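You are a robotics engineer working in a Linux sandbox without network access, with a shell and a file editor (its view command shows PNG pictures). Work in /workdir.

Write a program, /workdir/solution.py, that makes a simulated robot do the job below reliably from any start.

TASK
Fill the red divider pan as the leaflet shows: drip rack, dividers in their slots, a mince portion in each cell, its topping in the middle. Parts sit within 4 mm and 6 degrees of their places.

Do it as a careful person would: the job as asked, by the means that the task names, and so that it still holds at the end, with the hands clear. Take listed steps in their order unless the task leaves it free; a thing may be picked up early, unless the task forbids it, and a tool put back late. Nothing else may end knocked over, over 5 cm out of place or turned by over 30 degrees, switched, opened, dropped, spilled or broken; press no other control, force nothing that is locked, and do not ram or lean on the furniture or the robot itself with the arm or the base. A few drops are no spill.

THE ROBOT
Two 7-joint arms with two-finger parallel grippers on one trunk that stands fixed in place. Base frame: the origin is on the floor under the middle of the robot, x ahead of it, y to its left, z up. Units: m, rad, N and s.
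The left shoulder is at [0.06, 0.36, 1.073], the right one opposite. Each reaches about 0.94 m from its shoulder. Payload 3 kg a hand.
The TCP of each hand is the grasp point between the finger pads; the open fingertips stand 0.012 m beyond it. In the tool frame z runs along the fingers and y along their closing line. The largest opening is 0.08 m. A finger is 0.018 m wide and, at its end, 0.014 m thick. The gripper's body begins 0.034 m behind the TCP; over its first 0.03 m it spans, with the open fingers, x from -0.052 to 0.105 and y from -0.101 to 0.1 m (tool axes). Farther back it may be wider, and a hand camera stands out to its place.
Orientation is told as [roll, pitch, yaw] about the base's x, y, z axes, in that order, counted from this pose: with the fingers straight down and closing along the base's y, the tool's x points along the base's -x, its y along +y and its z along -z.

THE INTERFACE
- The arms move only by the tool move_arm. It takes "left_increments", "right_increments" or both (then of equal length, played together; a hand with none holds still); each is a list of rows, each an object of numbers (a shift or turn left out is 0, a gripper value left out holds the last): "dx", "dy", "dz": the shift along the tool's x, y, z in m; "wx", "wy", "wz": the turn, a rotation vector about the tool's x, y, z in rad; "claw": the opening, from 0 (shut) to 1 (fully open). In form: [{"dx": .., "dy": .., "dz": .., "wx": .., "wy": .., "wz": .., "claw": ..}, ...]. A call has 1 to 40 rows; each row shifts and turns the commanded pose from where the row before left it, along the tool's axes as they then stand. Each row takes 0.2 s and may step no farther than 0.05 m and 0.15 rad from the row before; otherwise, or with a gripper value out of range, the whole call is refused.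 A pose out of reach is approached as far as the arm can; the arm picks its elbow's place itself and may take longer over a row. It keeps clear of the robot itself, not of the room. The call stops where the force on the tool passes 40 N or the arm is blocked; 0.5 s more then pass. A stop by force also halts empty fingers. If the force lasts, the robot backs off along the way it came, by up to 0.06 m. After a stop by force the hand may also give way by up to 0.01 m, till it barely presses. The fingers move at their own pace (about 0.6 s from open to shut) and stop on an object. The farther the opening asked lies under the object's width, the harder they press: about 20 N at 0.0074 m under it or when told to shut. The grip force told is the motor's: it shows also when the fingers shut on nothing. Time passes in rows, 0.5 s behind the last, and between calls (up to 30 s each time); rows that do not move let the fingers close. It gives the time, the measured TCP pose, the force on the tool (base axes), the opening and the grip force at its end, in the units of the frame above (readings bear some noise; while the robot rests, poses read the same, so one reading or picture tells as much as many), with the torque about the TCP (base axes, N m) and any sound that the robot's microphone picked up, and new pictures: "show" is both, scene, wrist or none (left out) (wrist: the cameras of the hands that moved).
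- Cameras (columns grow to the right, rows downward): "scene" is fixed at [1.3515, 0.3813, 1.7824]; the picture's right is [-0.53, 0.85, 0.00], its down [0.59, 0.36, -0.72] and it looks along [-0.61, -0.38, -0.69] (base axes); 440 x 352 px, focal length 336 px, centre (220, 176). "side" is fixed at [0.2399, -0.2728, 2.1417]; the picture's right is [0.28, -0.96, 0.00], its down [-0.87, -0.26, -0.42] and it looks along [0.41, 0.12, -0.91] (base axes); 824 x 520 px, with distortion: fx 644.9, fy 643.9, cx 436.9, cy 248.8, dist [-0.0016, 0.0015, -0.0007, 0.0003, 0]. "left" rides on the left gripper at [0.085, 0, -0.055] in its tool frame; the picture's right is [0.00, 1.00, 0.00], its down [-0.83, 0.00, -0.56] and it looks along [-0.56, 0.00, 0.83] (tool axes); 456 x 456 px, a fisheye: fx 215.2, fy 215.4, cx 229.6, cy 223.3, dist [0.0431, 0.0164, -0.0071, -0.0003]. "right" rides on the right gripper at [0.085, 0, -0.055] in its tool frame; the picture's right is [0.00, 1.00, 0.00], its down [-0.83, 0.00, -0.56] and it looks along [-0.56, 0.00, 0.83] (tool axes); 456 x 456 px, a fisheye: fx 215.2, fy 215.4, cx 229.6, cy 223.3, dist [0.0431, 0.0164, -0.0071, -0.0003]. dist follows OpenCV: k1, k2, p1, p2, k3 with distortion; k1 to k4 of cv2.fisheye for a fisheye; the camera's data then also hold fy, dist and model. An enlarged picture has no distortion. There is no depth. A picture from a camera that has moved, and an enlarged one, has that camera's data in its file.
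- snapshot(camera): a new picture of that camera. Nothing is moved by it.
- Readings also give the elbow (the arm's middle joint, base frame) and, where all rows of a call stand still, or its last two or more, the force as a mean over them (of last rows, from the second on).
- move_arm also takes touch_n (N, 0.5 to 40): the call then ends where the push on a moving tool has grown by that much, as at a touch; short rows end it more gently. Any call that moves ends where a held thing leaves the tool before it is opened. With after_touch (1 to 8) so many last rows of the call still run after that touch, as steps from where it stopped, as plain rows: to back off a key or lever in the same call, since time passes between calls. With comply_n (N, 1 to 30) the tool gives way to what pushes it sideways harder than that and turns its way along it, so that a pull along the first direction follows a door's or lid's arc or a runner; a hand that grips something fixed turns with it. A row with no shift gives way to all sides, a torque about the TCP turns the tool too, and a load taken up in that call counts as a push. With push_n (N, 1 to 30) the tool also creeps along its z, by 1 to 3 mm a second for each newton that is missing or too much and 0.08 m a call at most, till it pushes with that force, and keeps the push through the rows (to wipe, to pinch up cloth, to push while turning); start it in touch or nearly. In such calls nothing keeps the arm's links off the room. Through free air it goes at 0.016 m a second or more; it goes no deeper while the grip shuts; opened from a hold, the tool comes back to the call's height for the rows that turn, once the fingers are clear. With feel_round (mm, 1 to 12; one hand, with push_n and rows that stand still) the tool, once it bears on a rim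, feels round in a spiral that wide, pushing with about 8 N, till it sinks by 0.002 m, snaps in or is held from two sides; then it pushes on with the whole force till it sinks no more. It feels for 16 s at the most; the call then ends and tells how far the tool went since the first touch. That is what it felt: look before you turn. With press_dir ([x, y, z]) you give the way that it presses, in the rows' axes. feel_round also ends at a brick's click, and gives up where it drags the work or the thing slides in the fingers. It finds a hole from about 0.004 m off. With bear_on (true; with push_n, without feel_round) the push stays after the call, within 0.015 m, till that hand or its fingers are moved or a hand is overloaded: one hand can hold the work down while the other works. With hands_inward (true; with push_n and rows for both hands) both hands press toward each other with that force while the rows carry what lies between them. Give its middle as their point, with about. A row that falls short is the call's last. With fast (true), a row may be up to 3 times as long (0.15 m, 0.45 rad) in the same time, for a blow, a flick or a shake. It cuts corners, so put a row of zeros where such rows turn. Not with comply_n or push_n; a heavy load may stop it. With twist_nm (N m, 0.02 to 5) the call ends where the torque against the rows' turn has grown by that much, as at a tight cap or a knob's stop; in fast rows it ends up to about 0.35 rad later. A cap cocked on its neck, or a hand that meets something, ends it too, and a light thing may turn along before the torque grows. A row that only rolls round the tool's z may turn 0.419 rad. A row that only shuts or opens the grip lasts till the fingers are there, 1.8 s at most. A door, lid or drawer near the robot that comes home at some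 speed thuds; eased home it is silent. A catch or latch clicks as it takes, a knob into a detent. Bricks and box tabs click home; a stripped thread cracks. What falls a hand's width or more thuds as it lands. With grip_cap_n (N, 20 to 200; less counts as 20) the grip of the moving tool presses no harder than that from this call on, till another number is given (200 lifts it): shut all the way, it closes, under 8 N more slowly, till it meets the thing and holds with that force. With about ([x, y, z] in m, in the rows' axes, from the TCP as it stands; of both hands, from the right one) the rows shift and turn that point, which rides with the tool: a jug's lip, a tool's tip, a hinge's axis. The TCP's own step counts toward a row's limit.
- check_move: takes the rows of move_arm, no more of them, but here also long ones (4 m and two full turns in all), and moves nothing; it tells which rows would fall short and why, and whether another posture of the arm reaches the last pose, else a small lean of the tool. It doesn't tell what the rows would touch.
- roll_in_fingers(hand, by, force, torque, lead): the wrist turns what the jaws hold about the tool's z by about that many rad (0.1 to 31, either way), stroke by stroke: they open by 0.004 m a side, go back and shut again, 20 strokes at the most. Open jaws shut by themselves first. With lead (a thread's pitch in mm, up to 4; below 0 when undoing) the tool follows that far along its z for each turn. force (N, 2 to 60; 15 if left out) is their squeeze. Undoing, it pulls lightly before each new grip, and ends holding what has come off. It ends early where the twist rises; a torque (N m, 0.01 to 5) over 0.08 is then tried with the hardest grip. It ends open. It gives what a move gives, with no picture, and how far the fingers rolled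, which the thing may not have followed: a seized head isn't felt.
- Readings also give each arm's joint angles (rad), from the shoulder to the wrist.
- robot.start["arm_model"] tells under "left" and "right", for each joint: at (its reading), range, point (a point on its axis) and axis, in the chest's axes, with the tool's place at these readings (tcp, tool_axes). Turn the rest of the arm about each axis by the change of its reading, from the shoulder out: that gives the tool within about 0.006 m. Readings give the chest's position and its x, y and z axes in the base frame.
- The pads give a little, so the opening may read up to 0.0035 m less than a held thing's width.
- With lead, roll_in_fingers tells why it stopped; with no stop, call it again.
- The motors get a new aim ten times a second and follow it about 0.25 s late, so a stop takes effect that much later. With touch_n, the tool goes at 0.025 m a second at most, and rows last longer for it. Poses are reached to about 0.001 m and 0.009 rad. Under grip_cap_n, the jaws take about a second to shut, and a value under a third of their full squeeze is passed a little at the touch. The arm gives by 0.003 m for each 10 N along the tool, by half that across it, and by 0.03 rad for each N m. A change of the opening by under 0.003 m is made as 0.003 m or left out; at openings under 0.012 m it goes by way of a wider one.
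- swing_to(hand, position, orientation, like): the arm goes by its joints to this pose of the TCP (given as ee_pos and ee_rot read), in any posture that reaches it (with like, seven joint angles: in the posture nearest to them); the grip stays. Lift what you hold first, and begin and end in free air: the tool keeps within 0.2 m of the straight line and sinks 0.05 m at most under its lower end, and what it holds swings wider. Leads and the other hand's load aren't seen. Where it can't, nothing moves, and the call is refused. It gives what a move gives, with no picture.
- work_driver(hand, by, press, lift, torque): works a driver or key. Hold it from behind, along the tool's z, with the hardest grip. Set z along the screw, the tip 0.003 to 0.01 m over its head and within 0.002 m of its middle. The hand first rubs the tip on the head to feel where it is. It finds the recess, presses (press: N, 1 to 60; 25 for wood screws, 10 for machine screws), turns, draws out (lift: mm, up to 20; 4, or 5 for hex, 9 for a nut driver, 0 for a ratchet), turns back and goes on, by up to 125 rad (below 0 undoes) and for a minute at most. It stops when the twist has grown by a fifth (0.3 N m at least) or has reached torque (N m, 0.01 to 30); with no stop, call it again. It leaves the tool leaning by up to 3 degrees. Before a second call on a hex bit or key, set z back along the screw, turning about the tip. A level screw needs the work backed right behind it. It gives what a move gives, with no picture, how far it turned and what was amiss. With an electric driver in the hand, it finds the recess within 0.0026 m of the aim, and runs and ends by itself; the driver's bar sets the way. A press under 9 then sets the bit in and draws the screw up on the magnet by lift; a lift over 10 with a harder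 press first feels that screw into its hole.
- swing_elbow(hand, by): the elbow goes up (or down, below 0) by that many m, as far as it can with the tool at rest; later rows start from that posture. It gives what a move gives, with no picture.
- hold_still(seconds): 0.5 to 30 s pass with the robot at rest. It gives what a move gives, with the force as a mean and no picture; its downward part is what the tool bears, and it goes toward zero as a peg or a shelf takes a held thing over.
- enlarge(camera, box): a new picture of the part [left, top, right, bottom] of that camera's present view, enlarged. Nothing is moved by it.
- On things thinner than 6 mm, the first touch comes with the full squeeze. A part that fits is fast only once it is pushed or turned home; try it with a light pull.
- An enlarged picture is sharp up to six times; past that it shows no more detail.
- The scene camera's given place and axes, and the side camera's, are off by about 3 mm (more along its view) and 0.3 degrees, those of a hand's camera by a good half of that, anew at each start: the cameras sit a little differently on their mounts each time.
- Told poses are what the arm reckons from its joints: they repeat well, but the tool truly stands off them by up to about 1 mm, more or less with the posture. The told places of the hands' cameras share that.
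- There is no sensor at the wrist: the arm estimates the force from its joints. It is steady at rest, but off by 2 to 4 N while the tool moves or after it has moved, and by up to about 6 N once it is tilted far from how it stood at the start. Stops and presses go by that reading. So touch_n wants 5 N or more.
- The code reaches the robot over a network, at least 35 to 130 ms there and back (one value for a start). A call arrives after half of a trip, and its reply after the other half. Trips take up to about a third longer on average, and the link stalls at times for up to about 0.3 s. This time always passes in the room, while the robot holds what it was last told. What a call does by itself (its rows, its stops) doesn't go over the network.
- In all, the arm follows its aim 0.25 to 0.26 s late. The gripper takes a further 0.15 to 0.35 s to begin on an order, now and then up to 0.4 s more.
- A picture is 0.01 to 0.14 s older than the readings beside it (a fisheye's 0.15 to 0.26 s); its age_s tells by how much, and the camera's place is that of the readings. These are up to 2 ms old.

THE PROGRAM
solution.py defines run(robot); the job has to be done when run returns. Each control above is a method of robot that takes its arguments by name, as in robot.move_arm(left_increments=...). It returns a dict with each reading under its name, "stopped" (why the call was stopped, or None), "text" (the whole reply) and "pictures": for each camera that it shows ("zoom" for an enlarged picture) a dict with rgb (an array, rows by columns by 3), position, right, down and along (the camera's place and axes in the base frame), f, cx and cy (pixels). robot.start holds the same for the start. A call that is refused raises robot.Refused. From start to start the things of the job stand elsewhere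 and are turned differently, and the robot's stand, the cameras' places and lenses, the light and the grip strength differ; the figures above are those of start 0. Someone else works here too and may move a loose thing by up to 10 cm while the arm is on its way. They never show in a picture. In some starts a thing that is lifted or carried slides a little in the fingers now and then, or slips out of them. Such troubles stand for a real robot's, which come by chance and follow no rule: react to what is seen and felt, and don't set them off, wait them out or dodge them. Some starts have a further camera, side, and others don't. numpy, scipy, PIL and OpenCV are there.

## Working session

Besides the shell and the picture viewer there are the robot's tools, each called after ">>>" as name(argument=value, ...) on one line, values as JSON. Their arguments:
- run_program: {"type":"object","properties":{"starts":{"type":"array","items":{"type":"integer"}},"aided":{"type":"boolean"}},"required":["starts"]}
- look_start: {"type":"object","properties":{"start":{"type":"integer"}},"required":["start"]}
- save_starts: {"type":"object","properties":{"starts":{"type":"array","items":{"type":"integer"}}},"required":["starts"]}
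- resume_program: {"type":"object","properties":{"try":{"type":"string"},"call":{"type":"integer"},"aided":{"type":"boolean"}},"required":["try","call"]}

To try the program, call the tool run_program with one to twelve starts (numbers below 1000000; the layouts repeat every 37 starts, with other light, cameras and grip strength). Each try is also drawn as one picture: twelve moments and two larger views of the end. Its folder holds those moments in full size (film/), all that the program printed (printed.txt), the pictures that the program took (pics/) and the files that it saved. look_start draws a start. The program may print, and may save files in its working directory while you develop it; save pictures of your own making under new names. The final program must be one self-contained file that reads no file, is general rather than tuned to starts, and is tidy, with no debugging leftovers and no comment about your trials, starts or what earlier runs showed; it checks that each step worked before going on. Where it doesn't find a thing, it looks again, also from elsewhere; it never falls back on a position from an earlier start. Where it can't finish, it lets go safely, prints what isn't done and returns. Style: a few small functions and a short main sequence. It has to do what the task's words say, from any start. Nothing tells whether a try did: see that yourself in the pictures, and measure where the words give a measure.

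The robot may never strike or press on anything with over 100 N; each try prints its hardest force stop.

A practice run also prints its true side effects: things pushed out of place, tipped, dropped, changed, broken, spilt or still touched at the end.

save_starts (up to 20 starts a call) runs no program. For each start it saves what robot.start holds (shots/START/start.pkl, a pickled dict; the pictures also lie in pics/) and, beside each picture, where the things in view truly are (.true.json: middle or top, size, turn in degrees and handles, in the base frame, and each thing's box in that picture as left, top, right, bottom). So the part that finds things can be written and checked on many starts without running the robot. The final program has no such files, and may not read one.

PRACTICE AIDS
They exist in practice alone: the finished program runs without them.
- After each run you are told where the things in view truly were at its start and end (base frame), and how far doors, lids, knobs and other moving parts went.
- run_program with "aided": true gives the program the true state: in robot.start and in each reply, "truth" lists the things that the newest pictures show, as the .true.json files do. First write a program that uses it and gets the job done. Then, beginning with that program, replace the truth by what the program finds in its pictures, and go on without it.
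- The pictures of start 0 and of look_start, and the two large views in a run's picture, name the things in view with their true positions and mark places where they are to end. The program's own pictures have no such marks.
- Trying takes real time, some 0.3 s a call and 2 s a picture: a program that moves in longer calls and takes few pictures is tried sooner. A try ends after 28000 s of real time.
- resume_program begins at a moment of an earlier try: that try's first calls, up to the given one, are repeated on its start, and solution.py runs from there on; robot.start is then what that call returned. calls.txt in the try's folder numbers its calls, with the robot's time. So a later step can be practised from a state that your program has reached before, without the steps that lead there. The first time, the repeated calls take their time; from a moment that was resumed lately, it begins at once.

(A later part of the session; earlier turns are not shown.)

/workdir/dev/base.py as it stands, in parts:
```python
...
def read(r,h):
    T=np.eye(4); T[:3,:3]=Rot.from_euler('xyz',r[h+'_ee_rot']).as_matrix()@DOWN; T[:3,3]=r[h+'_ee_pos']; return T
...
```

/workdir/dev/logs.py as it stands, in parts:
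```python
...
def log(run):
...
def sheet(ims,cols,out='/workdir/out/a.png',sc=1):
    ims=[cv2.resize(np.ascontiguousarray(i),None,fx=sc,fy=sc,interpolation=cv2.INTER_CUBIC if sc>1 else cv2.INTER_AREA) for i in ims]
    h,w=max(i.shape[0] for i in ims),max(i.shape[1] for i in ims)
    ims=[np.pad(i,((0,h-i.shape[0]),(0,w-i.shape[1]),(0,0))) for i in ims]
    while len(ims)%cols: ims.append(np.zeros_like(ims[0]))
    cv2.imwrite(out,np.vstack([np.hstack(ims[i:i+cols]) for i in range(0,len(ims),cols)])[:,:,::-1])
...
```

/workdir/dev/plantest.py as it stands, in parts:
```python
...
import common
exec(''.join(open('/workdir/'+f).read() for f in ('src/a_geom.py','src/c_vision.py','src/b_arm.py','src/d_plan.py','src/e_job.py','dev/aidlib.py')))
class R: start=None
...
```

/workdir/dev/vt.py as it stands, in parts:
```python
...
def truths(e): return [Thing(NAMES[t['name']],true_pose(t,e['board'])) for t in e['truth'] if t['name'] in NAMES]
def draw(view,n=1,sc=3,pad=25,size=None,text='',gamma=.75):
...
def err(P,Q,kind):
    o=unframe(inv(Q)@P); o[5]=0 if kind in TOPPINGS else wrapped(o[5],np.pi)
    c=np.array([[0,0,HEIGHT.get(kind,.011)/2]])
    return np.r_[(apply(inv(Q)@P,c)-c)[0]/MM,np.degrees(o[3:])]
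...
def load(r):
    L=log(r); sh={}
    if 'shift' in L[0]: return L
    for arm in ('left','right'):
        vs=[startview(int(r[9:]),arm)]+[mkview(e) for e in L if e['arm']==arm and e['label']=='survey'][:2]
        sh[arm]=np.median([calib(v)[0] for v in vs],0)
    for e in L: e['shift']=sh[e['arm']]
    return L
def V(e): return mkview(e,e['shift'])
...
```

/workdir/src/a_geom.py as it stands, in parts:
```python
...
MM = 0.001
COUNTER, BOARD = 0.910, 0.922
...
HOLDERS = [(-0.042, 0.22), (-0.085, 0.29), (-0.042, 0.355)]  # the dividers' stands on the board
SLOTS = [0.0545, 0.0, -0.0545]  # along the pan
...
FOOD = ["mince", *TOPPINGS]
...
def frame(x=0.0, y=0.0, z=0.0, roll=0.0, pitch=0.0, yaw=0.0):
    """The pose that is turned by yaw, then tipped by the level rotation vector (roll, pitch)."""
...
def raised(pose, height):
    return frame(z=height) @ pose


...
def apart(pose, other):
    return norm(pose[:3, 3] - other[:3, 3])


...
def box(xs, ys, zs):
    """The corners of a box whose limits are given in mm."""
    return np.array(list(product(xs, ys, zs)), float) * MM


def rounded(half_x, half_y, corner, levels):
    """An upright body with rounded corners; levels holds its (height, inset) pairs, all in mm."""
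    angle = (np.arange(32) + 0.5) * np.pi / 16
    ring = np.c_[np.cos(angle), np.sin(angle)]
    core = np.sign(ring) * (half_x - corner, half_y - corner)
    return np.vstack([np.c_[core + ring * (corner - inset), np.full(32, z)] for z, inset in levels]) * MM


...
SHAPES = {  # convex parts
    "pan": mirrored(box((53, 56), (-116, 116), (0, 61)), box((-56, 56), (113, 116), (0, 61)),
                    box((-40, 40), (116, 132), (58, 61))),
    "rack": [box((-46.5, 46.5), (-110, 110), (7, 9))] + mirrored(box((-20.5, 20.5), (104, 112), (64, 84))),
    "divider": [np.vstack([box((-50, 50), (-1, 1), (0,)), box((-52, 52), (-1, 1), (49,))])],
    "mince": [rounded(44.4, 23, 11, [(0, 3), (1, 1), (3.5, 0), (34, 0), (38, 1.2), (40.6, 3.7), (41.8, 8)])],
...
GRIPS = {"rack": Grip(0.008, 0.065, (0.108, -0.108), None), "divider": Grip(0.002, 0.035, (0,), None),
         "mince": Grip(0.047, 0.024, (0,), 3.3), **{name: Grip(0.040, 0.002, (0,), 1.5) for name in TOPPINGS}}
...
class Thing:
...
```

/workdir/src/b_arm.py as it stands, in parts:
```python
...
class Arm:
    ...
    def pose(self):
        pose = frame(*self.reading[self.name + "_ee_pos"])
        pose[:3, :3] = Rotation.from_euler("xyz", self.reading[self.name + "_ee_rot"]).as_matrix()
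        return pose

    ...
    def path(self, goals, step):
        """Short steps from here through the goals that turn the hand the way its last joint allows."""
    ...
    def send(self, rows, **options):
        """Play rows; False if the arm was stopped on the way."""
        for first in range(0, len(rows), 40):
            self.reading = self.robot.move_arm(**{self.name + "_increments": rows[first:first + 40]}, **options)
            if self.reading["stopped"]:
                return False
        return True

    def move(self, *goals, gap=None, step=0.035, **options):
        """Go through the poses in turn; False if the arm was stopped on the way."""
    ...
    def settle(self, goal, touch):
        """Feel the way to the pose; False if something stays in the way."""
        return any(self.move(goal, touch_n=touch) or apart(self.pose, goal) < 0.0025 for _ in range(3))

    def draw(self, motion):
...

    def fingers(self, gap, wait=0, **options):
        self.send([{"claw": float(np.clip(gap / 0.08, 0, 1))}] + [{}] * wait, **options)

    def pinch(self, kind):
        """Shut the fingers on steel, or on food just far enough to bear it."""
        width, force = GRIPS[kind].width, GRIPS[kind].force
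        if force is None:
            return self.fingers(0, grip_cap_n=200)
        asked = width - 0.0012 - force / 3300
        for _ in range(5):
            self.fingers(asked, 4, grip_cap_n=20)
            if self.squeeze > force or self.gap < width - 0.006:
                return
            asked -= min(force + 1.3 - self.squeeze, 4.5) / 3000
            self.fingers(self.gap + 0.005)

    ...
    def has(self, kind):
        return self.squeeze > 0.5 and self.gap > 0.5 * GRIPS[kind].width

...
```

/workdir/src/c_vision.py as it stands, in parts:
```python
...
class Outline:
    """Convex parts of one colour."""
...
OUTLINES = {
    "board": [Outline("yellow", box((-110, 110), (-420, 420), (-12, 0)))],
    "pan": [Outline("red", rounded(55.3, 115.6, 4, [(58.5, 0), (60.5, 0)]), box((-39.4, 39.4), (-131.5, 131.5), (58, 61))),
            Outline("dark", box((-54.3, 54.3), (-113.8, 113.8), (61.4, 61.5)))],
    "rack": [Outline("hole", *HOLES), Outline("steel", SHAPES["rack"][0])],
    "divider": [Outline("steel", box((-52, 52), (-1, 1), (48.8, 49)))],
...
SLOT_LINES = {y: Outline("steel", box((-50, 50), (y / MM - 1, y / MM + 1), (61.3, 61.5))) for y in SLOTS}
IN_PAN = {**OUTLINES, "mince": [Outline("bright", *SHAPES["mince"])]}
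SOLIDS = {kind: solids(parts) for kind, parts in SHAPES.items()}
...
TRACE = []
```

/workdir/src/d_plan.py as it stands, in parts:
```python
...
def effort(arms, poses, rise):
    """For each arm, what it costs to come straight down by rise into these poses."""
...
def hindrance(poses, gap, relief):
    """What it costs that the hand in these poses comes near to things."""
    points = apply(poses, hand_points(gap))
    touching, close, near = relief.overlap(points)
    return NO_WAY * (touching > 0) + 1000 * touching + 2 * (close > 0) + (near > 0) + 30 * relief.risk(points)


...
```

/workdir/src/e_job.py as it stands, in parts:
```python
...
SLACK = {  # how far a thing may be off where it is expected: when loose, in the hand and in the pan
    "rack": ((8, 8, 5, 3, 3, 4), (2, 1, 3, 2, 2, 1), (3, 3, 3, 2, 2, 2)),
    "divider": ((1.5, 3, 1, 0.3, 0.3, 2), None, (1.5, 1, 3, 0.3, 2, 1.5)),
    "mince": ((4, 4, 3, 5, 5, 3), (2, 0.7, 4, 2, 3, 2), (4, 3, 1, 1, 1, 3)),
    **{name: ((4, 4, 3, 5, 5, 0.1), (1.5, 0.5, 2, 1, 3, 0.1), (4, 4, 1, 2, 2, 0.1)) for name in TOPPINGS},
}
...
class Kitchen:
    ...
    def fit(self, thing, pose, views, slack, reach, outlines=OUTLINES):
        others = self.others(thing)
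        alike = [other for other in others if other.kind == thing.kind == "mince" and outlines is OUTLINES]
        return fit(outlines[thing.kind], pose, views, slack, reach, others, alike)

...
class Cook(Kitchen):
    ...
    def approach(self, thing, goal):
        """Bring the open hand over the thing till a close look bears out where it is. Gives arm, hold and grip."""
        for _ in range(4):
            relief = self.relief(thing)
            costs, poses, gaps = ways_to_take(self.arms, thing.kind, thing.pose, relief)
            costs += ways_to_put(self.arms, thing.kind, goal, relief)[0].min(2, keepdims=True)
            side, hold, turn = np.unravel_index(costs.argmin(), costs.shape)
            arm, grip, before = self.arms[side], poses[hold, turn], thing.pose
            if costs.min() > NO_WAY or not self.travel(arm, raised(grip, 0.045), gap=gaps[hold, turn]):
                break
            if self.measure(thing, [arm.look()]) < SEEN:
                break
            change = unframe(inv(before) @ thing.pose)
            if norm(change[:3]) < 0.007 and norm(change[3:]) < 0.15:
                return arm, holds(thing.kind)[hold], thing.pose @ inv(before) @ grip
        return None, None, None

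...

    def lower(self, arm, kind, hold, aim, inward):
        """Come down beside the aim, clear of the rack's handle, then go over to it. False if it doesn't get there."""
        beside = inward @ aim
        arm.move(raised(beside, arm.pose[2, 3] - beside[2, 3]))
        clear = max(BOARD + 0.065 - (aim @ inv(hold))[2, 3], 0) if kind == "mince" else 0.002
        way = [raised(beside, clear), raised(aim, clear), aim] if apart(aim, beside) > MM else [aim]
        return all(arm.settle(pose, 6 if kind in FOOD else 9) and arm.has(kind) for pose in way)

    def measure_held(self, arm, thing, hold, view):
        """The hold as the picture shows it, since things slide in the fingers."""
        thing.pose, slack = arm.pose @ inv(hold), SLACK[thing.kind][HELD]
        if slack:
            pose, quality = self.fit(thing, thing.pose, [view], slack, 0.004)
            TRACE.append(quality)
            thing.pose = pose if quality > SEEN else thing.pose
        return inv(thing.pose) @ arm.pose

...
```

```bash
cd /workdir; for s in 39 51; do echo == $s; cut -c1-150 runs/018_start$s/notes.txt | grep -v " pre \| pan \| held \|pinch"; done; for s in 38 58 54 46 41 44 68; do echo == $s; grep -m5 "held\|pan \|PAN\|BLOCKED" runs/018_start$s/notes.txt | cut -c1-150; done
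```

```text
== 39
25 SURVEY 5 missing []
86 PUT 8 rack 0 0.81 [1.5, -0.6, -0.7] [0.0, 0.0, -0.0] true [1.0, 0.0, 0.0] 0 0
117 PUT 11 divider 54 0.6 [1.2, -0.0, -0.7] [0.0, -0.0, 0.0] true [1.0, 0.5, 0.0] 0 0
151 PUT 14 divider 0 0.6 [1.2, 0.0, -1.2] [0.0, -1.0, 0.0] true [1.0, 0.0, 0.0] 0 0
181 PUT 17 divider -54 0.67 [0.8, 0.1, -0.6] [-0.0, 0.0, 0.0] true [0.0, 0.5, 0.0] 0 0
221 BAD 20 mince 82 0.88 [3.5, 2.4, 1.8] [-0.0, 0.0, -1.0] true [3.0, 2.5, 0.0] 0 -1
221 SLIDE mince [-3.49, -2.44]
246 PUT 21 mince 82 0.92 [1.6, 0.9, 1.4] [-0.0, 0.0, -1.0] true [1.0, 0.5, 0.0] 0 -1
286 PUT 24 mince 28 0.85 [0.8, 1.0, 0.9] [0.0, 1.0, 0.0] true [0.0, 1.5, 0.0] 0 1
326 SURVEY 29 missing []
326    green pepper err[0.7, 0.6, -2.4] tilt 36/29 yaw 0.0
373 PUT 32 mince -28 0.88 [0.4, 0.3, 0.8] [-0.0, 1.0, 1.0] true [0.0, 0.5, 0.0] 0 1
378 SLIDE mince [-27.0, -46.77]
436 PUT 37 mince -82 0.88 [1.9, 0.9, 0.3] [0.0, 0.0, 1.0] true [2.0, 2.5, 0.0] 0 2
481 SURVEY 42 missing []
481    green pepper err[1.2, -1.1, -1.1] tilt 36/29 yaw 0.0
530 PUT 45 onion 82 0.6 [0.2, 1.8, -1.1] [-0.0, -0.0, 0.0] true [1.0, 1.5, -0.3] 0 -0
567 PUT 48 green pepper 28 0.78 [0.3, 0.9, -1.0] [-0.0, 0.0, 0.0] true [0.0, 0.5, -0.3] 0 -0
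606 PUT 51 egg -28 0.92 [0.6, 1.0, 1.1] [0.0, 0.0, 0.0] true [0.0, 0.5, -0.3] 0 0
638 PAN True 0.92 [-1.08, -2.96] err[-1.3, -1.3, 0.0] tilt 0/0 yaw 0.5
652 PUT 54 orange pepper -82 0.8 [1.7, -1.4, -0.0] [0.0, -0.0, 0.0] true [1.0, -1.5, -0.3] 0 0
657 PUT 55 onion 82 0.52 [0.6, 1.6, -1.2] [-0.0, 0.0, 0.0] true [1.0, 1.5, -0.3] 0 -0
660 PUT 56 green pepper 28 0.83 [0.7, 0.9, -1.1] [-0.0, -0.0, 0.0] true [0.0, 0.5, -0.3] 0 -0
664 PUT 57 egg -28 0.92 [0.8, 0.9, 1.0] [0.0, 0.0, 0.0] true [0.0, 0.5, -0.3] 0 0
672 cpu 93.18 232
== 51
34 SURVEY 5 missing []
34    mince err[-0.3, 1.7, 1.8] tilt 6/0 yaw 0.8
100 PUT 8 rack 0 0.83 [-0.1, 0.6, -0.9] [-0.0, 0.0, 0.0] true [-0.0, 0.0, 0.0] 0 0
134 PUT 11 divider 54 0.59 [-0.1, -0.1, -0.7] [0.0, -0.0, 0.0] true [-0.9, -0.5, 0.0] 0 0
169 PUT 14 divider 0 0.58 [-0.2, -0.0, -0.6] [-0.0, 0.0, 0.0] true [-1.0, -1.0, 0.0] 0 0
203 PUT 17 divider -54 0.7 [-1.0, -0.0, -0.9] [-0.0, 1.0, 0.0] true [-1.0, -0.5, 0.0] 0 0
244 PUT 20 mince 82 0.81 [0.6, -1.8, 1.2] [-0.0, 0.0, 1.0] true [0.6, -1.5, 0.0] 0 1
277 RELAY mince
316 PUT 25 mince 28 0.86 [1.2, 0.1, 0.7] [-0.0, 0.0, 2.0] true [0.5, 0.5, 0.0] 0 1
341 PAN True 0.72 [2.51, -0.75] err[2.5, -0.1, 0.0] tilt 0/0 yaw -0.1
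356 PUT 28 mince -28 0.88 [0.5, 0.5, -1.0] [-0.0, 0.0, 1.0] true [1.5, 0.5, 0.0] 0 0
360 SLIDE mince [-27.0, -46.77]
422 PUT 33 mince -82 0.86 [0.0, 2.3, 1.2] [-0.0, 0.0, -2.0] true [-0.6, 2.5, 0.0] 0 0
453 PAN True 0.91 [-1.36, 2.87] err[-1.1, 1.6, 0.0] tilt 0/0 yaw -0.3
466 PUT 36 onion 82 0.43 [-0.3, -0.7, -0.6] [0.0, 0.0, 0.0] true [0.6, -1.5, -0.3] 0 0
498 PUT 39 green pepper 28 0.77 [-0.0, -0.1, -1.0] [-0.0, 0.0, 0.0] true [0.5, -0.5, -0.3] 0 0
534 PAN False None [0.01, -1.41] err[-0.1, -0.8, 0.0] tilt 0/0 yaw -0.3
544 PAN True 0.74 [3.45, -0.96] err[3.3, -1.7, 0.0] tilt 0/0 yaw 0.2
557 PUT 44 egg -28 0.93 [0.1, -0.7, 1.1] [-0.0, 0.0, 0.0] true [0.5, -1.5, -0.3] 0 -0
583 PAN True 0.94 [-2.04, 1.93] err[-1.4, 1.1, 0.0] tilt 0/0 yaw -0.2
598 PUT 47 orange pepper -82 0.76 [-1.4, 1.0, 0.1] [-0.0, -0.0, 0.0] true [-1.6, 0.5, -0.3] 0 0
602 PUT 48 onion 82 0.45 [-0.3, -0.8, -0.8] [0.0, -0.0, 0.0] true [0.6, -1.5, -0.3] 0 0
606 PUT 49 green pepper 28 0.76 [0.1, -0.0, -0.9] [0.0, 0.0, 0.0] true [0.5, -0.5, -0.3] 0 0
610 PUT 50 egg -28 0.93 [0.3, -0.8, 0.9] [0.0, 0.0, 0.0] true [0.5, -1.5, -0.3] 0 -0
618 cpu 73.19 220
== 38
72 held 7 0.77 [-0.1, -0.9, 0.6] [-0.0, 0.0, -0.0] err[-0.2, -0.9, 1.3] tilt 0/1 yaw 0.4
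72 pan True 0.69 [2.43, -0.21] err[1.0, -0.8, 0.0] tilt 0/0 yaw 0.1
77 BLOCKED rack [0.15, -0.36, 50.06]
80 held 8 0.76 [1.9, 0.2, 0.7] [0.0, -1.0, -0.0] err[0.1, -1.1, 2.0] tilt 1/2 yaw 0.0
80 pan True 0.73 [0.23, 0.12] err[1.2, -0.7, 0.0] tilt 0/0 yaw 0.1
== 58
86 held 7 0.9 [-2.5, -0.2, 1.4] [-0.0, 0.0, 0.0] err[0.7, 0.3, 0.7] tilt 1/0 yaw -0.4
86 pan True 0.7 [-0.43, -1.1] err[0.9, -1.3, 0.0] tilt 0/0 yaw -0.3
91 BLOCKED rack [0.42, -0.22, 49.9]
94 held 8 0.9 [0.8, 0.4, 0.2] [0.0, -0.0, 0.0] err[0.2, -0.4, 1.0] tilt 0/1 yaw 0.1
94 pan True 0.69 [-0.1, -0.13] err[0.8, -1.4, 0.0] tilt 0/0 yaw -0.3
== 54
77 held 7 0.82 [-0.5, 0.4, 0.4] [1.0, -0.0, 0.0] err[-1.0, -0.3, -0.3] tilt 0/0 yaw -0.2
77 pan True 0.7 [0.32, 0.59] err[0.1, -0.2, 0.0] tilt 0/0 yaw -0.4
83 BLOCKED rack [0.23, 0.29, 47.1]
86 held 8 0.82 [5.2, -0.1, 0.6] [0.0, -4.0, 0.0] err[-0.5, -0.3, -0.1] tilt 4/4 yaw -0.2
86 pan True 0.74 [0.17, -0.35] err[0.2, -0.6, 0.0] tilt 0/0 yaw -0.3
== 46
78 held 7 0.87 [-1.4, -1.4, 0.2] [-0.0, 0.0, 0.0] err[-1.2, 1.8, 0.2] tilt 1/1 yaw 0.1
78 pan True 0.72 [-0.07, 0.23] err[-0.3, -0.4, 0.0] tilt 0/0 yaw -0.4
83 BLOCKED rack [-0.17, 1.23, 44.58]
86 held 8 0.37 [0.0, 0.0, -0.0] [0.0, -0.0, -0.0] err[-1.7, 6.6, -0.4] tilt 0/10 yaw 0.2
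86 pan True 0.69 [0.4, -0.68] err[-0.9, -0.1, 0.0] tilt 0/0 yaw -0.3
== 41
73 held 7 0.91 [-1.0, -2.3, -0.4] [-0.0, 0.0, 0.0] err[-1.1, -0.6, 1.3] tilt 1/1 yaw 0.5
73 pan True 0.7 [0.01, -1.34] err[-0.2, -1.6, 0.0] tilt 0/0 yaw -0.0
78 BLOCKED rack [0.17, -0.01, 45.37]
81 held 8 0.9 [5.8, 0.1, 0.7] [-0.0, -4.0, -0.0] err[-1.6, -0.6, 1.4] tilt 5/5 yaw -0.4
81 pan True 0.68 [-0.13, -0.75] err[-0.3, -1.3, 0.0] tilt 0/0 yaw 0.2
== 44
80 held 7 0.9 [0.3, 0.0, -0.8] [-0.0, 0.0, 0.0] err[-0.8, -1.6, -0.3] tilt 0/0 yaw 0.3
80 pan True 0.79 [-1.04, -1.59] err[-0.4, -3.0, 0.0] tilt 0/0 yaw 0.1
85 BLOCKED rack [0.12, -0.02, 47.43]
88 held 8 0.9 [3.0, -0.4, 0.6] [-0.0, -3.0, -0.0] err[-0.5, -1.1, 0.4] tilt 2/3 yaw -0.3
88 pan True 0.74 [-0.0, -0.14] err[-0.4, -3.1, 0.0] tilt 0/0 yaw 0.1
== 68
73 held 7 0.88 [-1.5, -0.1, 0.7] [-0.0, 0.0, 0.0] err[0.7, 0.3, 1.0] tilt 1/0 yaw -0.3
73 pan True 0.89 [-0.7, -1.55] err[0.1, -1.4, 0.0] tilt 0/0 yaw 0.7
78 BLOCKED rack [0.96, 0.62, 47.21]
82 held 8 0.39 [-0.0, 0.0, 0.0] [-0.0, -0.0, 0.0] err[2.3, 5.0, -0.2] tilt 0/10 yaw -0.3
82 pan True 0.72 [-1.0, -1.13] err[0.1, -1.5, 0.0] tilt 0/0 yaw -0.2
```

```bash
cd /workdir; cat /tmp/u8.py | head -40; cat dev/aidlib.py | head -40; cut -c1-150 runs/018_start52/notes.txt | head -50
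```

```text
exec(open('/workdir/dev/vt.py').read())
import glob,os
R18=sorted(os.path.basename(p) for p in glob.glob('runs/018_*')); ims=[]
for r in R18:
    L=load(r); out=[]
    e=[e for e in L if e['label']=='approach'][0]
    T=[t for x in L[:6] for t in truths(dict(x,board=e['board'])) if t.kind=='divider']
    for k,P in e['things']:
        if k=='divider': out.append(err(P,min(T,key=lambda t:apart(t.pose,P)).pose,'divider')[:2].round(1).tolist())
    tb=true_board([t for x in L[:6] for t in x['truth']])
    pre=[l.split('err')[1].split(']')[0].split(',')[1] for l in open(f'runs/{r}/notes.txt') if ' pre ' in l and 'divider' in l][:3]
    q=[l.split()[5] for l in open(f'runs/{r}/notes.txt') if (' PUT ' in l or ' BAD ' in l) and 'divider' in l][:3]
    print(r,out,'board',((e['board']-tb)[:2,3]/MM).round(1),'pre y',*pre,'q',*q)
    if r[-2:] in('52','40','51','39'):
        ims+=[tag(x['pic']['rgb'][60:300],r) for x in L if x['label']=='inspect'][:3]
sheet([(255*(i/255.)**.7).astype(np.uint8) for i in ims],3,sc=1.3)


NAMES = {'red divider pan': 'pan', 'drip rack': 'rack', 'pan divider': 'divider', 'mince portion': 'mince', 'onion slice': 'onion',
         'green pepper ring': 'green pepper', 'boiled egg slice': 'egg', 'orange pepper ring': 'orange pepper'}
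HEIGHT = dict(pan=.062, rack=.084, divider=.049, mince=.042)


def true_pose(t, board):
    kind = NAMES[t['name']]
    yaw = np.radians(t['yaw']) + (0 if kind == 'divider' else np.pi / 2)
    e = (inv(board) @ [*t['centre'], 1])[:2]
    out = np.array([np.sign(e[0]), 0]) if abs(e[0]) - .11 > abs(e[1]) - .42 else np.array([0, np.sign(e[1])])
    if kind == 'rack':
        out = np.array([-np.sin(yaw), np.cos(yaw)]); out *= np.sign(out[1])
    tilt = np.radians(t['tilt']) * np.array([-out[1], out[0]])
    return frame(*t['centre'], *tilt, wrapped(yaw, np.pi)) @ frame(z=-HEIGHT.get(kind, .011) / 2)


def true_board(T):
    b = [t for t in T if t['name'] == 'long yellow board']
    if b:
        return frame(*b[0]['centre'][:2], BOARD, yaw=np.radians(b[0]['yaw'] + 90))
    dv = sorted([t['centre'] for t in T if t['name'] == 'pan divider'])
    return frame(dv[0][0] + .085, dv[0][1] - .29, BOARD)
23 SURVEY 5 missing []
23    orange pepper err[1.7, -0.8, -2.9] tilt 33/22 yaw 0.0
23    egg err[-0.1, -2.2, -1.2] tilt 25/36 yaw 0.0
62 pre 6 rack 0.42 err[19.3, 70.9, -0.7] tilt 1/0 yaw -0.4
81 SURVEY 10 missing []
81    orange pepper err[1.6, -0.7, -2.7] tilt 32/22 yaw 0.0
81    egg err[-0.3, -2.1, -0.6] tilt 25/36 yaw 0.0
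116 pre 11 rack 0.93 err[-2.0, 1.0, 0.4] tilt 1/0 yaw -0.4
120 pinch left 7.8 27.4 lean [0.0, 1.0, -0.0]
129 held 12 0.88 [0.3, -1.0, -0.3] [-0.0, 0.0, 0.0] err[-0.2, 1.1, 0.1] tilt 0/0 yaw 0.3
129 pan True 0.73 [-0.51, -0.76] err[-0.2, -0.4, 0.0] tilt 0/0 yaw -0.5
141 PUT 13 rack 0 0.86 [0.5, -0.5, -0.6] [0.0, -0.0, -1.0] true [1.0, -0.1, 0.0] 0 -1
147 pre 14 divider 0.81 err[-0.1, 2.4, 0.5] tilt 0/0 yaw 0.2
150 pinch left 1.7 28.4 lean [-10.0, 0.0, -90.0]
157 held 15 None [-0.0, -0.0, -0.0] [-0.0, 0.0, 0.0] err[-0.2, 2.3, 0.1] tilt 0/0 yaw 0.0
157 pan True 0.73 [0.37, -0.53] err[0.3, -0.2, 0.0] tilt 0/0 yaw -0.3
169 PUT 16 divider 54 0.5 [-0.1, -0.4, -1.3] [0.0, 0.0, -0.0] true [0.8, -0.4, 0.0] 0 0
175 pre 17 divider 0.81 err[-0.1, 2.0, 0.6] tilt 0/0 yaw 0.4
179 pinch left 1.7 28.2 lean [0.0, 0.0, -90.0]
185 held 18 None [-0.0, -0.0, -0.0] [-0.0, -0.0, 0.0] err[-0.6, 2.2, -0.1] tilt 0/1 yaw 0.3
185 pan True 0.74 [-0.3, -0.46] err[0.3, 0.0, 0.0] tilt 0/0 yaw 0.6
196 BAD 19 divider 0 0.4 unseen true [1.0, -0.1, 0.0] 0 1
215 SURVEY 23 missing []
215    divider err[-48.0, -63.0, 0.7] tilt 0/0 yaw -0.3
215    orange pepper err[1.8, -0.5, -2.5] tilt 32/22 yaw 0.0
215    egg err[-0.0, -2.0, -0.1] tilt 25/36 yaw 0.0
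240 pre 24 divider 0.46 err[-44.0, -63.1, 0.7] tilt 0/0 yaw -0.1
244 pinch left 0.0 21.9 lean [0.0, 0.0, -90.0]
264 SURVEY 28 missing []
264    divider err[-43.2, -62.6, 0.5] tilt 0/0 yaw -0.0
264    orange pepper err[1.3, -0.8, -2.8] tilt 32/22 yaw 0.0
285 pre 29 divider 0.43 err[-43.1, -62.5, 0.5] tilt 0/0 yaw 0.1
289 pinch left 0.0 21.4 lean [0.0, 0.0, -90.0]
309 SURVEY 33 missing ['divider', 'divider', 'divider']
309    orange pepper err[1.7, -1.6, -3.9] tilt 32/22 yaw 0.0
309    egg err[-0.5, -2.3, -2.1] tilt 24/36 yaw 0.0
323 BAD 34 divider 0 0.42 unseen true [1.0, -0.1, 0.0] 0 1
330 pre 35 divider 0.84 err[-0.3, 3.6, 0.5] tilt 0/0 yaw 0.3
334 pinch left 1.7 27.7 lean [0.0, -0.0, -90.0]
341 held 36 None [-0.0, -0.0, 0.0] [-0.0, 0.0, 0.0] err[0.0, 3.5, -0.9] tilt 0/0 yaw 0.3
341 pan True 0.77 [0.45, -0.77] err[0.2, -0.1, 0.0] tilt 0/0 yaw 0.4
344 STOP  the force on the tool changed by  [773.4, 185.1, 1030.6] 1.7 27.8
345 STOP  the force on the tool changed by  [773.2, 184.9, 1030.6] 1.7 27.8
346 STOP  the force on the tool changed by  [773.7, 185.1, 1030.6] 1.7 28.0
346 BLOCKED divider [0.48, 0.18, 48.6]
349 held 37 None [0.0, -0.0, 0.0] [0.0, -0.0, 0.0] err[-0.2, 2.5, -1.0] tilt 0/0 yaw 0.3
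349 pan True 0.77 [0.02, -0.02] err[0.2, -0.1, 0.0] tilt 0/0 yaw 0.5
352 STOP  the force on the tool changed by  [774.6, 185.1, 1030.6] 1.7 27.5
353 STOP  the force on the tool changed by  [775.1, 185.2, 1030.6] 1.7 28.1
354 STOP  the force on the tool changed by  [774.8, 185.0, 1030.6] 1.7 28.8
```

```bash
cd /workdir; cat > /tmp/v1.py <<'E'
exec(open('/workdir/dev/vt.py').read())
import glob,os
RR=sorted(os.path.basename(p) for p in glob.glob('runs/01[2-8]_*') if glob.glob(p+'/log.pk?'))
res={c:([],[]) for c in ('steel','bright')}; hold={c:([],[]) for c in ('steel','bright')}
for r in RR:
    try: L=load(r)
    except Exception as ex: print(r,ex); continue
    for e in L:
        if e['label']=='inspect' and e['kind']=='divider':
            T=truths(e); pan=[t for t in T if t.kind=='pan']
            if not pan: continue
            v=V(e); P=pan[0].pose
            for y in SLOTS:
                pl=P@frame(0,y,.0125); d=min([apart(t.pose,pl) for t in T if t.kind=='divider']+[1])
                if abs((inv(P)@[*v.eye,1])[1]-y)>.075 or abs((inv(P)@[*v.eye,1])[1]-y)<.04: continue
                for c in res:
                    o=[Outline(c, box((-52, 52), (-1, 1), (48.8, 49)))]
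                    Q,q=fit(o,pl,[v],SLACK['divider'][2],.004,pan)
                    res[c][d>.004].append(round(q,2))
        if e['label'] in ('survey',) and e['board'] is not None:
            T=truths(e); tb=e['board']; v=V(e)
            if not 0.2<(inv(tb)@[*v.eye,1])[1]: continue
            for x,y in HOLDERS:
                pl=tb@frame(x,y,yaw=np.pi/2); d=min([apart(t.pose,pl) for t in T if t.kind=='divider']+[1])
                if .006<d<.04: continue
                for c in res:
                    o=[Outline(c, box((-52, 52), (-1, 1), (48.8, 49)))]
                    Q,q=fit(o,pl,[v],SLACK['divider'][0],.005)
                    hold[c][d>.006].append(round(q,2))
for n,R in (('pan',res),('holder',hold)):
  for c in R:
    for k in (0,1): a=np.array(R[c][k]); print(n,c,'absent' if k else 'there',len(a),np.percentile(a,[0,5,25,50,75,95,100]) if len(a) else '')
E
python /tmp/v1.py
```

```text
Traceback (most recent call last):
  File "/tmp/v1.py", line 29, in <module>
    hold[c][d>.006].append(round(q,2))
    ~~~~~~~^^^^^^^^
TypeError: tuple indices must be integers or slices, not numpy.bool
```

```bash
cd /workdir; sed -i 's/\[d>.004\]/[int(d>.004)]/; s/\[d>.006\]/[int(d>.006)]/' /tmp/v1.py; time python /tmp/v1.py
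```

```text
pan steel there 34 [0.37 0.38 0.41 0.52 0.59 0.67 0.69]
pan steel absent 93 [0.08 0.09 0.12 0.14 0.15 0.54 0.67]
pan bright there 34 [0.78 0.79 0.83 0.89 0.92 0.93 0.93]
pan bright absent 93 [0.09 0.14 0.18 0.22 0.24 0.81 0.93]
holder steel there 210 [0.48 0.57 0.68 0.76 0.81 0.86 0.93]
holder steel absent 390 [0.11 0.2  0.24 0.27 0.29 0.52 0.53]
holder bright there 210 [0.46 0.53 0.59 0.64 0.69 0.77 0.9 ]
holder bright absent 390 [0.21 0.27 0.52 0.6  0.72 0.84 0.86]
real	2m1.815s
user	1m41.030s
sys	0m20.752s
```

```bash
cd /workdir; cat > /tmp/v2.py <<'E'
exec(open('/workdir/dev/vt.py').read())
import glob,os
RR=sorted(os.path.basename(p) for p in glob.glob('runs/01[2-8]_*') if glob.glob(p+'/log.pk?'))
ims=[];S=[]
for r in RR:
    L=load(r); n=0
    for i,e in enumerate(L):
        if e['label']=='inspect' and e['kind']=='onion' and n==0:
            T=truths(e); o=[t for t in T if t.kind=='onion']
            if not o or o[0].pose[2,3]<.96: continue
            n+=1; v=V(e); TRACE.clear()
            Q,q=fit(OUTLINES['onion'],o[0].pose,[v],SLACK['onion'][2],.008,[t for t in T if t.kind in('pan','rack','divider')])
            print(r,i,round(q,2),err(Q,o[0].pose,'onion')); ims.append(draw(v,size=280,text=f'{r} {q:.2f}',gamma=.9)); S.append((r,i))
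sheet(ims[:12],4); pickle.dump(S,open('/tmp/onions.pkl','wb'))
E
python /tmp/v2.py
```

```text
014_start0 44 0.67 [-2.02 -0.6  -0.38  0.38 -0.3   0.  ]
014_start5 49 0.62 [ 1.52  0.08 -0.38  0.4   0.16  0.  ]
018_start39 45 0.53 [-1.07  0.86 -1.15 -0.07  0.01  0.  ]
018_start40 40 0.57 [-0.36  0.01 -0.45  0.03  0.01  0.  ]
018_start51 36 0.45 [-1.17  0.21 -0.66  0.03 -0.01  0.  ]
018_start53 37 0.53 [-0.37  0.3  -0.53  0.03 -0.01  0.  ]
```

View /workdir/out/a.png

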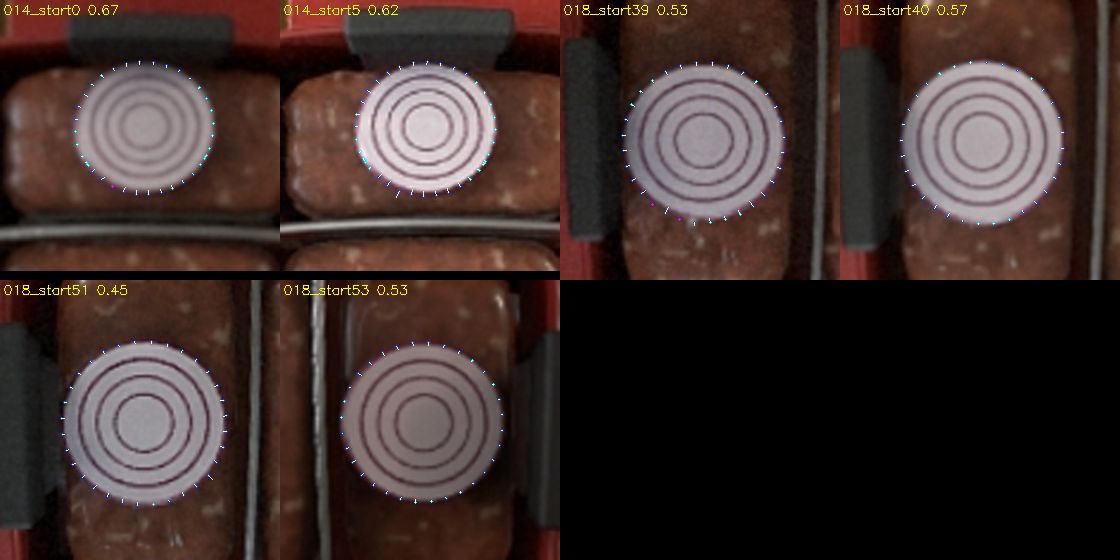

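```bash
cd /workdir; cat > /tmp/v3.py <<'E'
exec(open('/workdir/dev/vt.py').read())
import glob,os
RR=sorted(os.path.basename(p) for p in glob.glob('runs/01[4-8]_*') if glob.glob(p+'/log.pk?'))
E={'steel':[],'bright':[]}
for r in RR:
    L=load(r); n=0
    for i,e in enumerate(L):
        T=truths(e) if e['board'] is not None else []
        if e['label']=='inspect' and e['kind']=='onion' and n==0:
            o=[t for t in T if t.kind=='onion']
            if o and o[0].pose[2,3]>.96:
              n+=1; v=V(e)
              for R in (19.2,19.7):
                Q,q=fit([Outline('bright',rounded(R,R,R,[(10.4,0),(10.5,0)]))],o[0].pose@frame(.004,.003),[v],SLACK['onion'][2],.008,[t for t in T if t.kind in('pan','rack','divider')])
                print(r,i,R,round(q,2),err(Q,o[0].pose,'onion'))
        pan=[t for t in T if t.kind=='pan']
        if e['label'] in('inspect','put') and pan and e['kind'] not in('rack',) and any(k[0]=='divider' for k in e['placed']):
            v=V(e); P0=[P for k,P in e['things'] if k=='pan'][0]
            inside=[Thing(k[0],P) for k,P in e['placed'].items() if k[0]!='divider']
            if e['label']=='put': inside+=[min([t for t in T if t.kind==e['kind']]+[Thing('onion',frame())],key=lambda t:apart(t.pose,e['pose']))]
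            for c in E:
                sl=[Outline(c, box((-50, 50), (k[1] / MM - 1, k[1] / MM + 1), (61.3, 61.5))) for k in e['placed'] if k[0]=='divider']
                Q,q=fit(sl+OUTLINES['pan'],P0,[v],(3,3,1,.2,.2,1.5),.003,inside)
                E[c].append(np.r_[err(Q,pan[0].pose,'pan')[[0,1,5]],q,e['label']=='put'])
for c in E:
    a=np.array(E[c])
    for k in (0,1): b=a[a[:,4]==k]; print(c,'put' if k else 'insp',len(b),'rms',np.sqrt((b[:,:3]**2).mean(0)),'p95',np.percentile(abs(b[:,:3]),95,axis=0),'q',np.percentile(b[:,3],[0,5,50]))
E
python /tmp/v3.py
```

```text
014_start0 44 19.2 0.89 [-2.11 -1.08  0.18 -0.05 -0.07  0.  ]
014_start0 44 19.7 0.89 [-2.13 -0.93 -0.51 -1.18  0.65  0.  ]
014_start5 49 19.2 0.89 [ 1.82 -0.25  0.04 -0.37 -0.21  0.  ]
014_start5 49 19.7 0.89 [ 1.76 -0.14 -0.81 -1.88 -0.36  0.  ]
018_start39 45 19.2 0.87 [-1.04  0.64 -1.45 -0.14  0.07  0.  ]
018_start39 45 19.7 0.88 [-1.08  0.77 -2.86 -0.28  0.16  0.  ]
018_start40 40 19.2 0.89 [-0.24 -0.09  0.25 -0.06 -0.01  0.  ]
018_start40 40 19.7 0.89 [-0.25 -0.08 -1.28  0.03  0.07  0.  ]
018_start51 36 19.2 0.89 [-1.17  0.44 -0.57 -0.01  0.09  0.  ]
018_start51 36 19.7 0.89 [-1.2   0.4  -2.22  0.08  0.13  0.  ]
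018_start53 37 19.2 0.89 [-0.2   0.29  0.09 -0.02  0.1   0.  ]
018_start53 37 19.7 0.89 [-0.23  0.27 -1.53  0.08  0.05  0.  ]
steel insp 108 rms [1.   1.6  0.31] p95 [1.89 3.96 0.54] q [0.61 0.63 0.83]
steel put 84 rms [1.52 1.48 0.35] p95 [3.02 3.72 0.61] q [0.   0.59 0.76]
bright insp 108 rms [1.   2.26 0.32] p95 [1.89 6.08 0.55] q [0.67 0.68 0.9 ]
bright put 84 rms [1.51 1.5  0.36] p95 [2.94 3.95 0.64] q [0.   0.61 0.8 ]
```

```bash
cd /workdir; cat > /tmp/v4.py <<'E'
exec(open('/workdir/dev/vt.py').read())
import glob,os
RR=sorted(os.path.basename(p) for p in glob.glob('runs/01[4-8]_*') if glob.glob(p+'/log.pk?'))
ims=[]
for r in RR:
    L=load(r); out=[]
    for i,e in enumerate(L):
        T=truths(e) if e['board'] is not None else []
        pan=[t for t in T if t.kind=='pan']
        if e['label'] in('inspect','put') and pan and e['kind'] not in('rack',) and any(k[0]=='divider' for k in e['placed']):
            v=V(e); P0=[P for k,P in e['things'] if k=='pan'][0]
            inside=[Thing(k[0],P) for k,P in e['placed'].items() if k[0]!='divider']
            if e['label']=='put': inside+=[min([t for t in T if t.kind==e['kind']]+[Thing('onion',frame())],key=lambda t:apart(t.pose,e['pose']))]
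            sl=[SLOT_LINES[k[1]] for k in e['placed'] if k[0]=='divider']
            TRACE.clear(); Q,q=fit(sl+OUTLINES['pan'],P0,[v],(3,3,1,.2,.2,1.5),.003,inside)
            d=(Q-pan[0].pose)[:2,3]/MM
            out.append(f"{e['label'][0]}{e['kind'][0]}{d[0]:+.1f}{d[1]:+.1f}")
            if norm(d)>3 and len(ims)<6 and r>'018': ims.append(draw(v,len(sl)+2,size=420,text=f'{r} {i} {d.round(1)}'))
    if out: print(r,*out)
sheet(ims,3)
E
python /tmp/v4.py
```

```text
014_start0 pd-0.2-0.8 id-0.6-0.7 pd-1.0-0.7 id-0.4-1.0 pm-0.7-0.7 im-2.9-1.7 pm+0.2-0.3 im-0.7-0.9 pm+0.3-0.3 im-1.4-1.4 pm-1.5-0.9 pm-3.5-1.9 im-3.1-1.7 po-1.0-1.9 io-1.9-3.3 po-0.8-2.2 io-1.8-2.8 pg-1.8-2.0 ig-2.2-2.9 pe+0.1-1.2 ie-1.6-1.6 po-1.9-2.7 io-2.1-3.0
014_start5 pd+0.9+0.1 id+1.4-0.2 pd+1.3-0.2 id+1.2+0.2 pm+2.4+1.1 im+0.7+0.6 pm+2.9+1.0 pm+1.4+1.0 im+0.6-0.6 pm+1.8+0.3 pm+0.5+0.4 pm+1.6-0.4 im+0.6-0.4 pm+1.3+0.1 pm+1.8-0.3 im+0.5-0.4 po+2.0-0.1 io+1.7-1.5 pg+1.9-0.1 ig+0.9-1.4 pe+1.8+0.4 ie+1.0-1.5 po+0.7-1.0 io+1.0-1.6
018_start39 pd+0.2-0.1 id-0.6-0.2 pd+0.1-0.0 id+0.2-0.1 pm+0.4+0.6 im+1.3+1.7 im+0.0-0.5 pm+0.7+0.9 im+0.8+1.7 pm+0.6+0.3 im+0.3+1.7 pm+1.3+1.0 im-0.4+1.7 po+0.5-0.4 io+0.2-0.4 pg-0.6-0.3 ig-0.4-0.8 pe+0.7+1.0 ie-0.2+1.7 po-1.3-1.3 io-1.4+0.2 io+0.2-0.2 io-0.3-0.5 io-1.1-0.1
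018_start40 pd-0.9-1.3 id-0.7-0.8 pd-0.1-1.1 id-0.4-1.0 pm+1.5-1.2 im+1.9-0.9 im-0.8-1.5 pm-0.0-1.5 im+1.5-1.3 pm+1.2-0.6 im+0.7-0.9 pm-0.6-1.2 im+0.2-0.4 po-0.6+0.1 io-0.5-1.2 pg-0.7-0.2 ig-0.7-1.5 pe-0.9-0.8 ie-1.2-0.4 po-0.5-0.6 io-1.0-0.2 io+0.1-0.9 io-0.4-1.3 io-0.8-0.7
018_start44 pd-4.8-0.7 pd-4.7-0.7 pd-4.5-0.7 pd-4.8-0.7 pd-4.7-0.8 id-4.9+0.9 pd-4.4-1.6 id-3.7+0.8 id-3.9+1.0 id-3.6+0.8 id-1.1-0.7 id-1.2-0.9 id-1.3-0.8
018_start51 pd-1.2-0.3 id-0.3+0.1 pd-1.0-0.1 id-0.1+0.1 pm-1.3-0.0 im-0.2+0.8 pm+1.4-0.2 pm-0.7+0.5 im+0.0+0.7 pm+2.5-0.0 im+0.8-2.4 pm+2.2-2.0 im+0.3-1.3 po-1.1+1.6 io+0.0+0.8 pg-0.9+1.4 ig-0.1+0.7 pe+3.3-1.6 pe+3.2-1.6 ie+0.7-0.8 po-1.4+1.1 io+0.1+0.9 io+0.2+1.0 io-0.1+1.0 io-0.0+0.8
018_start52 pd+0.3+0.0 id-0.2+1.1 id-0.5+0.7 pd+0.2-0.1 pd+0.2-0.1 pd+0.1-0.3 pd+0.1-0.1 id-0.3+0.8 id-0.4+0.8 id-0.4+0.7 id-0.6+0.8 id-0.3+1.0 id-0.2+1.0 id-0.2+1.0 id-0.3+0.8
018_start53 pd+0.1-0.0 id+0.2+0.5 pd+0.1-0.4 id-0.1+0.2 pm-1.4-0.2 im-0.9-1.0 pm-2.1+0.4 im-0.4-0.5 im-0.2+0.2 pm-0.3+0.6 im+0.0-0.4 pm+0.6+0.4 im-0.1-0.6 im+0.1-0.4 po-0.6-0.3 io-0.3+1.1 io-0.2+1.9 io+0.4-0.1 po+0.0-0.9 io+0.7-0.1 pg+0.2+0.8 ig+0.8+0.4 pe+0.4+2.6 pe+0.2-1.5 ie+0.7-0.1 po+0.4-1.5 io+0.4+0.2 io+0.9-0.2 io+0.9+0.3 io+0.6+0.1
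018_start54 pd-0.3+2.9 id-0.3+3.8 pd-0.9+2.2 pd-1.1+2.3 id-0.3+3.5 id-0.1+0.5 id-0.1+0.8 id-1.6+1.5 id-0.0+4.3 id-0.2+1.4 id-1.3+0.6 id+0.1+1.1 id+0.1+6.2 id-0.0+2.2
```

View /workdir/out/a.png

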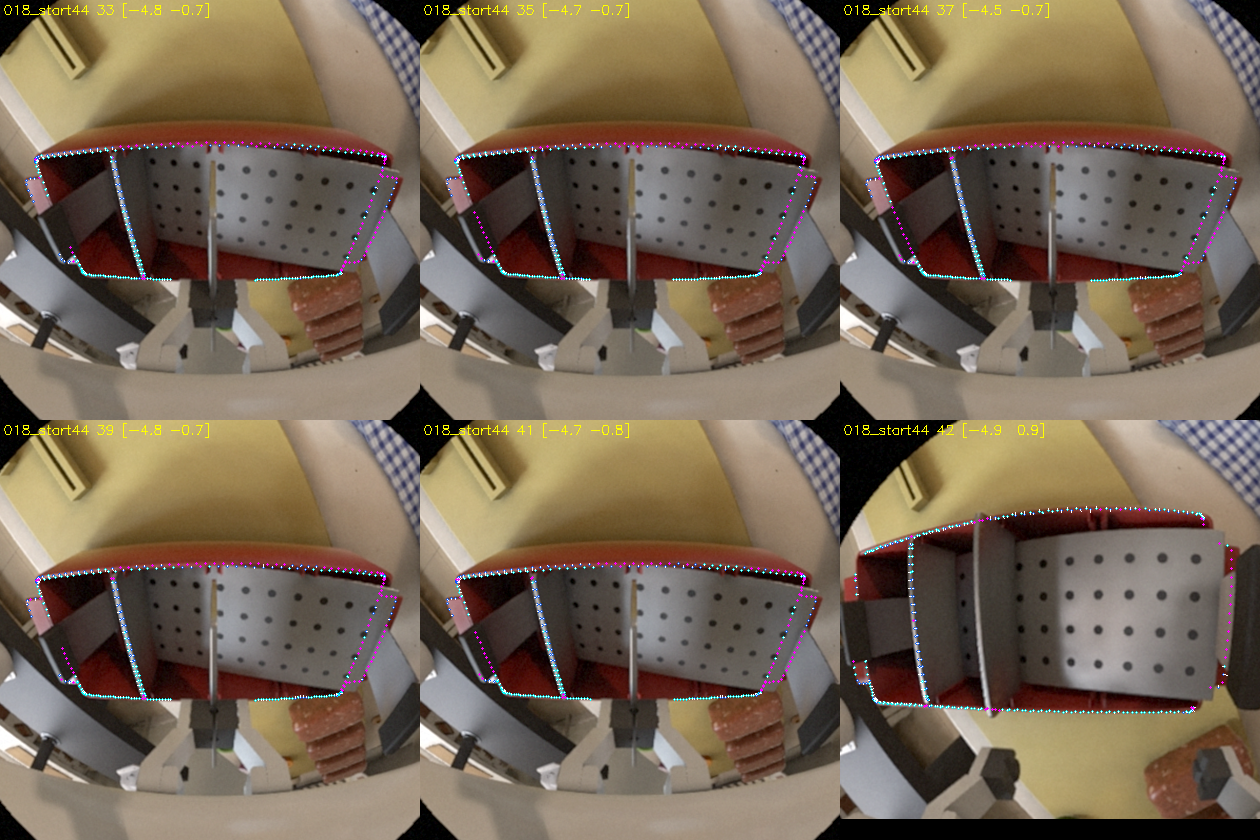

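```bash
cd /workdir; python - <<'E'
import re
def sub(f,a,b):
    s=open(f).read(); assert s.count(a)==1,(f,a,s.count(a)); open(f,'w').write(s.replace(a,b))
sub('src/c_vision.py','''IN_PAN = {**OUTLINES, "mince": [Outline("bright", *SHAPES["mince"])]}''',
'''IN_PAN = {**OUTLINES, **{kind: [Outline("bright", *OUTLINES[kind][0].parts)] for kind in ("divider", "mince")},
          "onion": [Outline("bright", rounded(19.2, 19.2, 19.2, [(10.4, 0), (10.5, 0)]))]}''')
sub('src/b_arm.py','''        return any(self.move(goal, touch_n=touch) or apart(self.pose, goal) < 0.0025 for _ in range(3))
''','''        for _ in range(4):
            before = self.pose
            if self.move(goal, touch_n=touch) or apart(self.pose, goal) < 0.0025:
                return True
            if apart(self.pose, before) < 0.0015:
                break
        return False
''')
sub('src/b_arm.py','''    def fingers(self, gap, wait=0, **options):
        self.send([{"claw": float(np.clip(gap / 0.08, 0, 1))}] + [{}] * wait, **options)
''','''    def fingers(self, gap, **options):
        self.send([{"claw": float(np.clip(gap / 0.08, 0, 1))}], **options)
''')
sub('src/b_arm.py','''            self.fingers(asked, 4, grip_cap_n=20)
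''','''            self.fingers(asked, grip_cap_n=20)
            self.reading = self.robot.hold_still(seconds=0.8)
''')
s=open('src/d_plan.py').read()
s+='''

def ways_down(arm, kind, hold, aim, inward, relief):
    """The poses by which a held thing is lowered to the aim, the first of them still clear above it.

    The rack is hardly narrower than the pan's ribs, so it goes in tipped. Mince comes down beside the rack's handle.
    """
    part, beside = aim @ inv(hold), inward @ aim
    if kind == "rack":
        ways = np.array([[raised(part @ frame(z=0.008, pitch=tip) @ frame(z=-0.008) @ hold, height)
                          for height in (0.085, 0.024)] for tip in (0.35, -0.35)])
        costs = effort([arm], ways, 0)[0] + hindrance(ways, GRIPS[kind].width, relief)
        return [*ways[costs.sum(1).argmin()], raised(aim, 0.02), aim]
    clear = max(BOARD + 0.065 - part[2, 3], 0) if kind == "mince" else 0.002
    way = [raised(beside, clear), raised(aim, clear)] if apart(aim, beside) > MM else []
    return [raised(beside, arm.pose[2, 3] - beside[2, 3]), *way, aim]
'''
open('src/d_plan.py','w').write(s.replace('def ways_down','def way_down'))
s=open('src/e_job.py').read()
a=s.index('    def lower('); b=s.index('    def measure_held(')
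s=s[:a]+'''    def lower(self, arm, kind, way):
        """Feel the way down with the held thing. If something is in the way, go back up and give False."""
        arm.move(way[0])
        if all(arm.settle(pose, 6 if kind in FOOD else 8) and arm.has(kind) for pose in way[1:]):
            return True
        arm.move(raised(arm.pose, way[0][2, 3] - arm.pose[2, 3]))
        return False

'''+s[b:]
open('src/e_job.py','w').write(s)
E
grep -n "def put" -A32 src/e_job.py
```

```text
255:    def put(self, arm, thing, hold, step, stopover=None):
256-        """Carry the thing to its place, or to the stopover, and let it go there. False if it is lost on the way."""
257-        kind, into_pan = thing.kind, stopover is None
258-
259-        def release():
260-            costs, poses = ways_to_put([arm], kind, self.goal(step) if into_pan else stopover, relief, hold[None])
261-            return poses[0, costs.argmin()]
262-
263-        def shift(x, y):
264-            return self.pan.pose @ frame(x, y) @ inv(self.pan.pose)
265-
266-        inward = -np.copysign(0.004, step.along) if into_pan and abs(step.along) > 0.07 else 0
267-        dodges = [0, 0.0015, -0.0015, 0.003]
268-        for attempt in range(7):
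269-            relief = self.relief(thing)
270-            aim = release()
271-            detours = [shift(x, 0) for x in ((0, 0.115, -0.115) if into_pan and not attempt else (0,))]
272-            if arm.move(*carriage(arm, kind, hold, shift(0, inward) @ aim, relief, detours)) and arm.has(kind):
273-                view = arm.look()
274-                hold = self.measure_held(arm, thing, hold, view)
275-                steady = not into_pan or self.check_pan(arm, thing, view, may_search=attempt < 4)
276-                if steady and norm((release() - aim)[:2, 3]) < 0.005:
277-                    aim = shift(0, dodges.pop(0)) @ release()
278-                    if self.lower(arm, kind, hold, aim, shift(0, inward)) or not dodges:
279-                        break
280-            if not arm.has(kind):
281-                break
282-        held = arm.has(kind)
283-        arm.let_go(GRIPS[kind].width + 0.008)
284-        return held
285-
286-    def lower(self, arm, kind, way):
287-        """Feel the way down with the held thing. If something is in the way, go back up and give False."""
```

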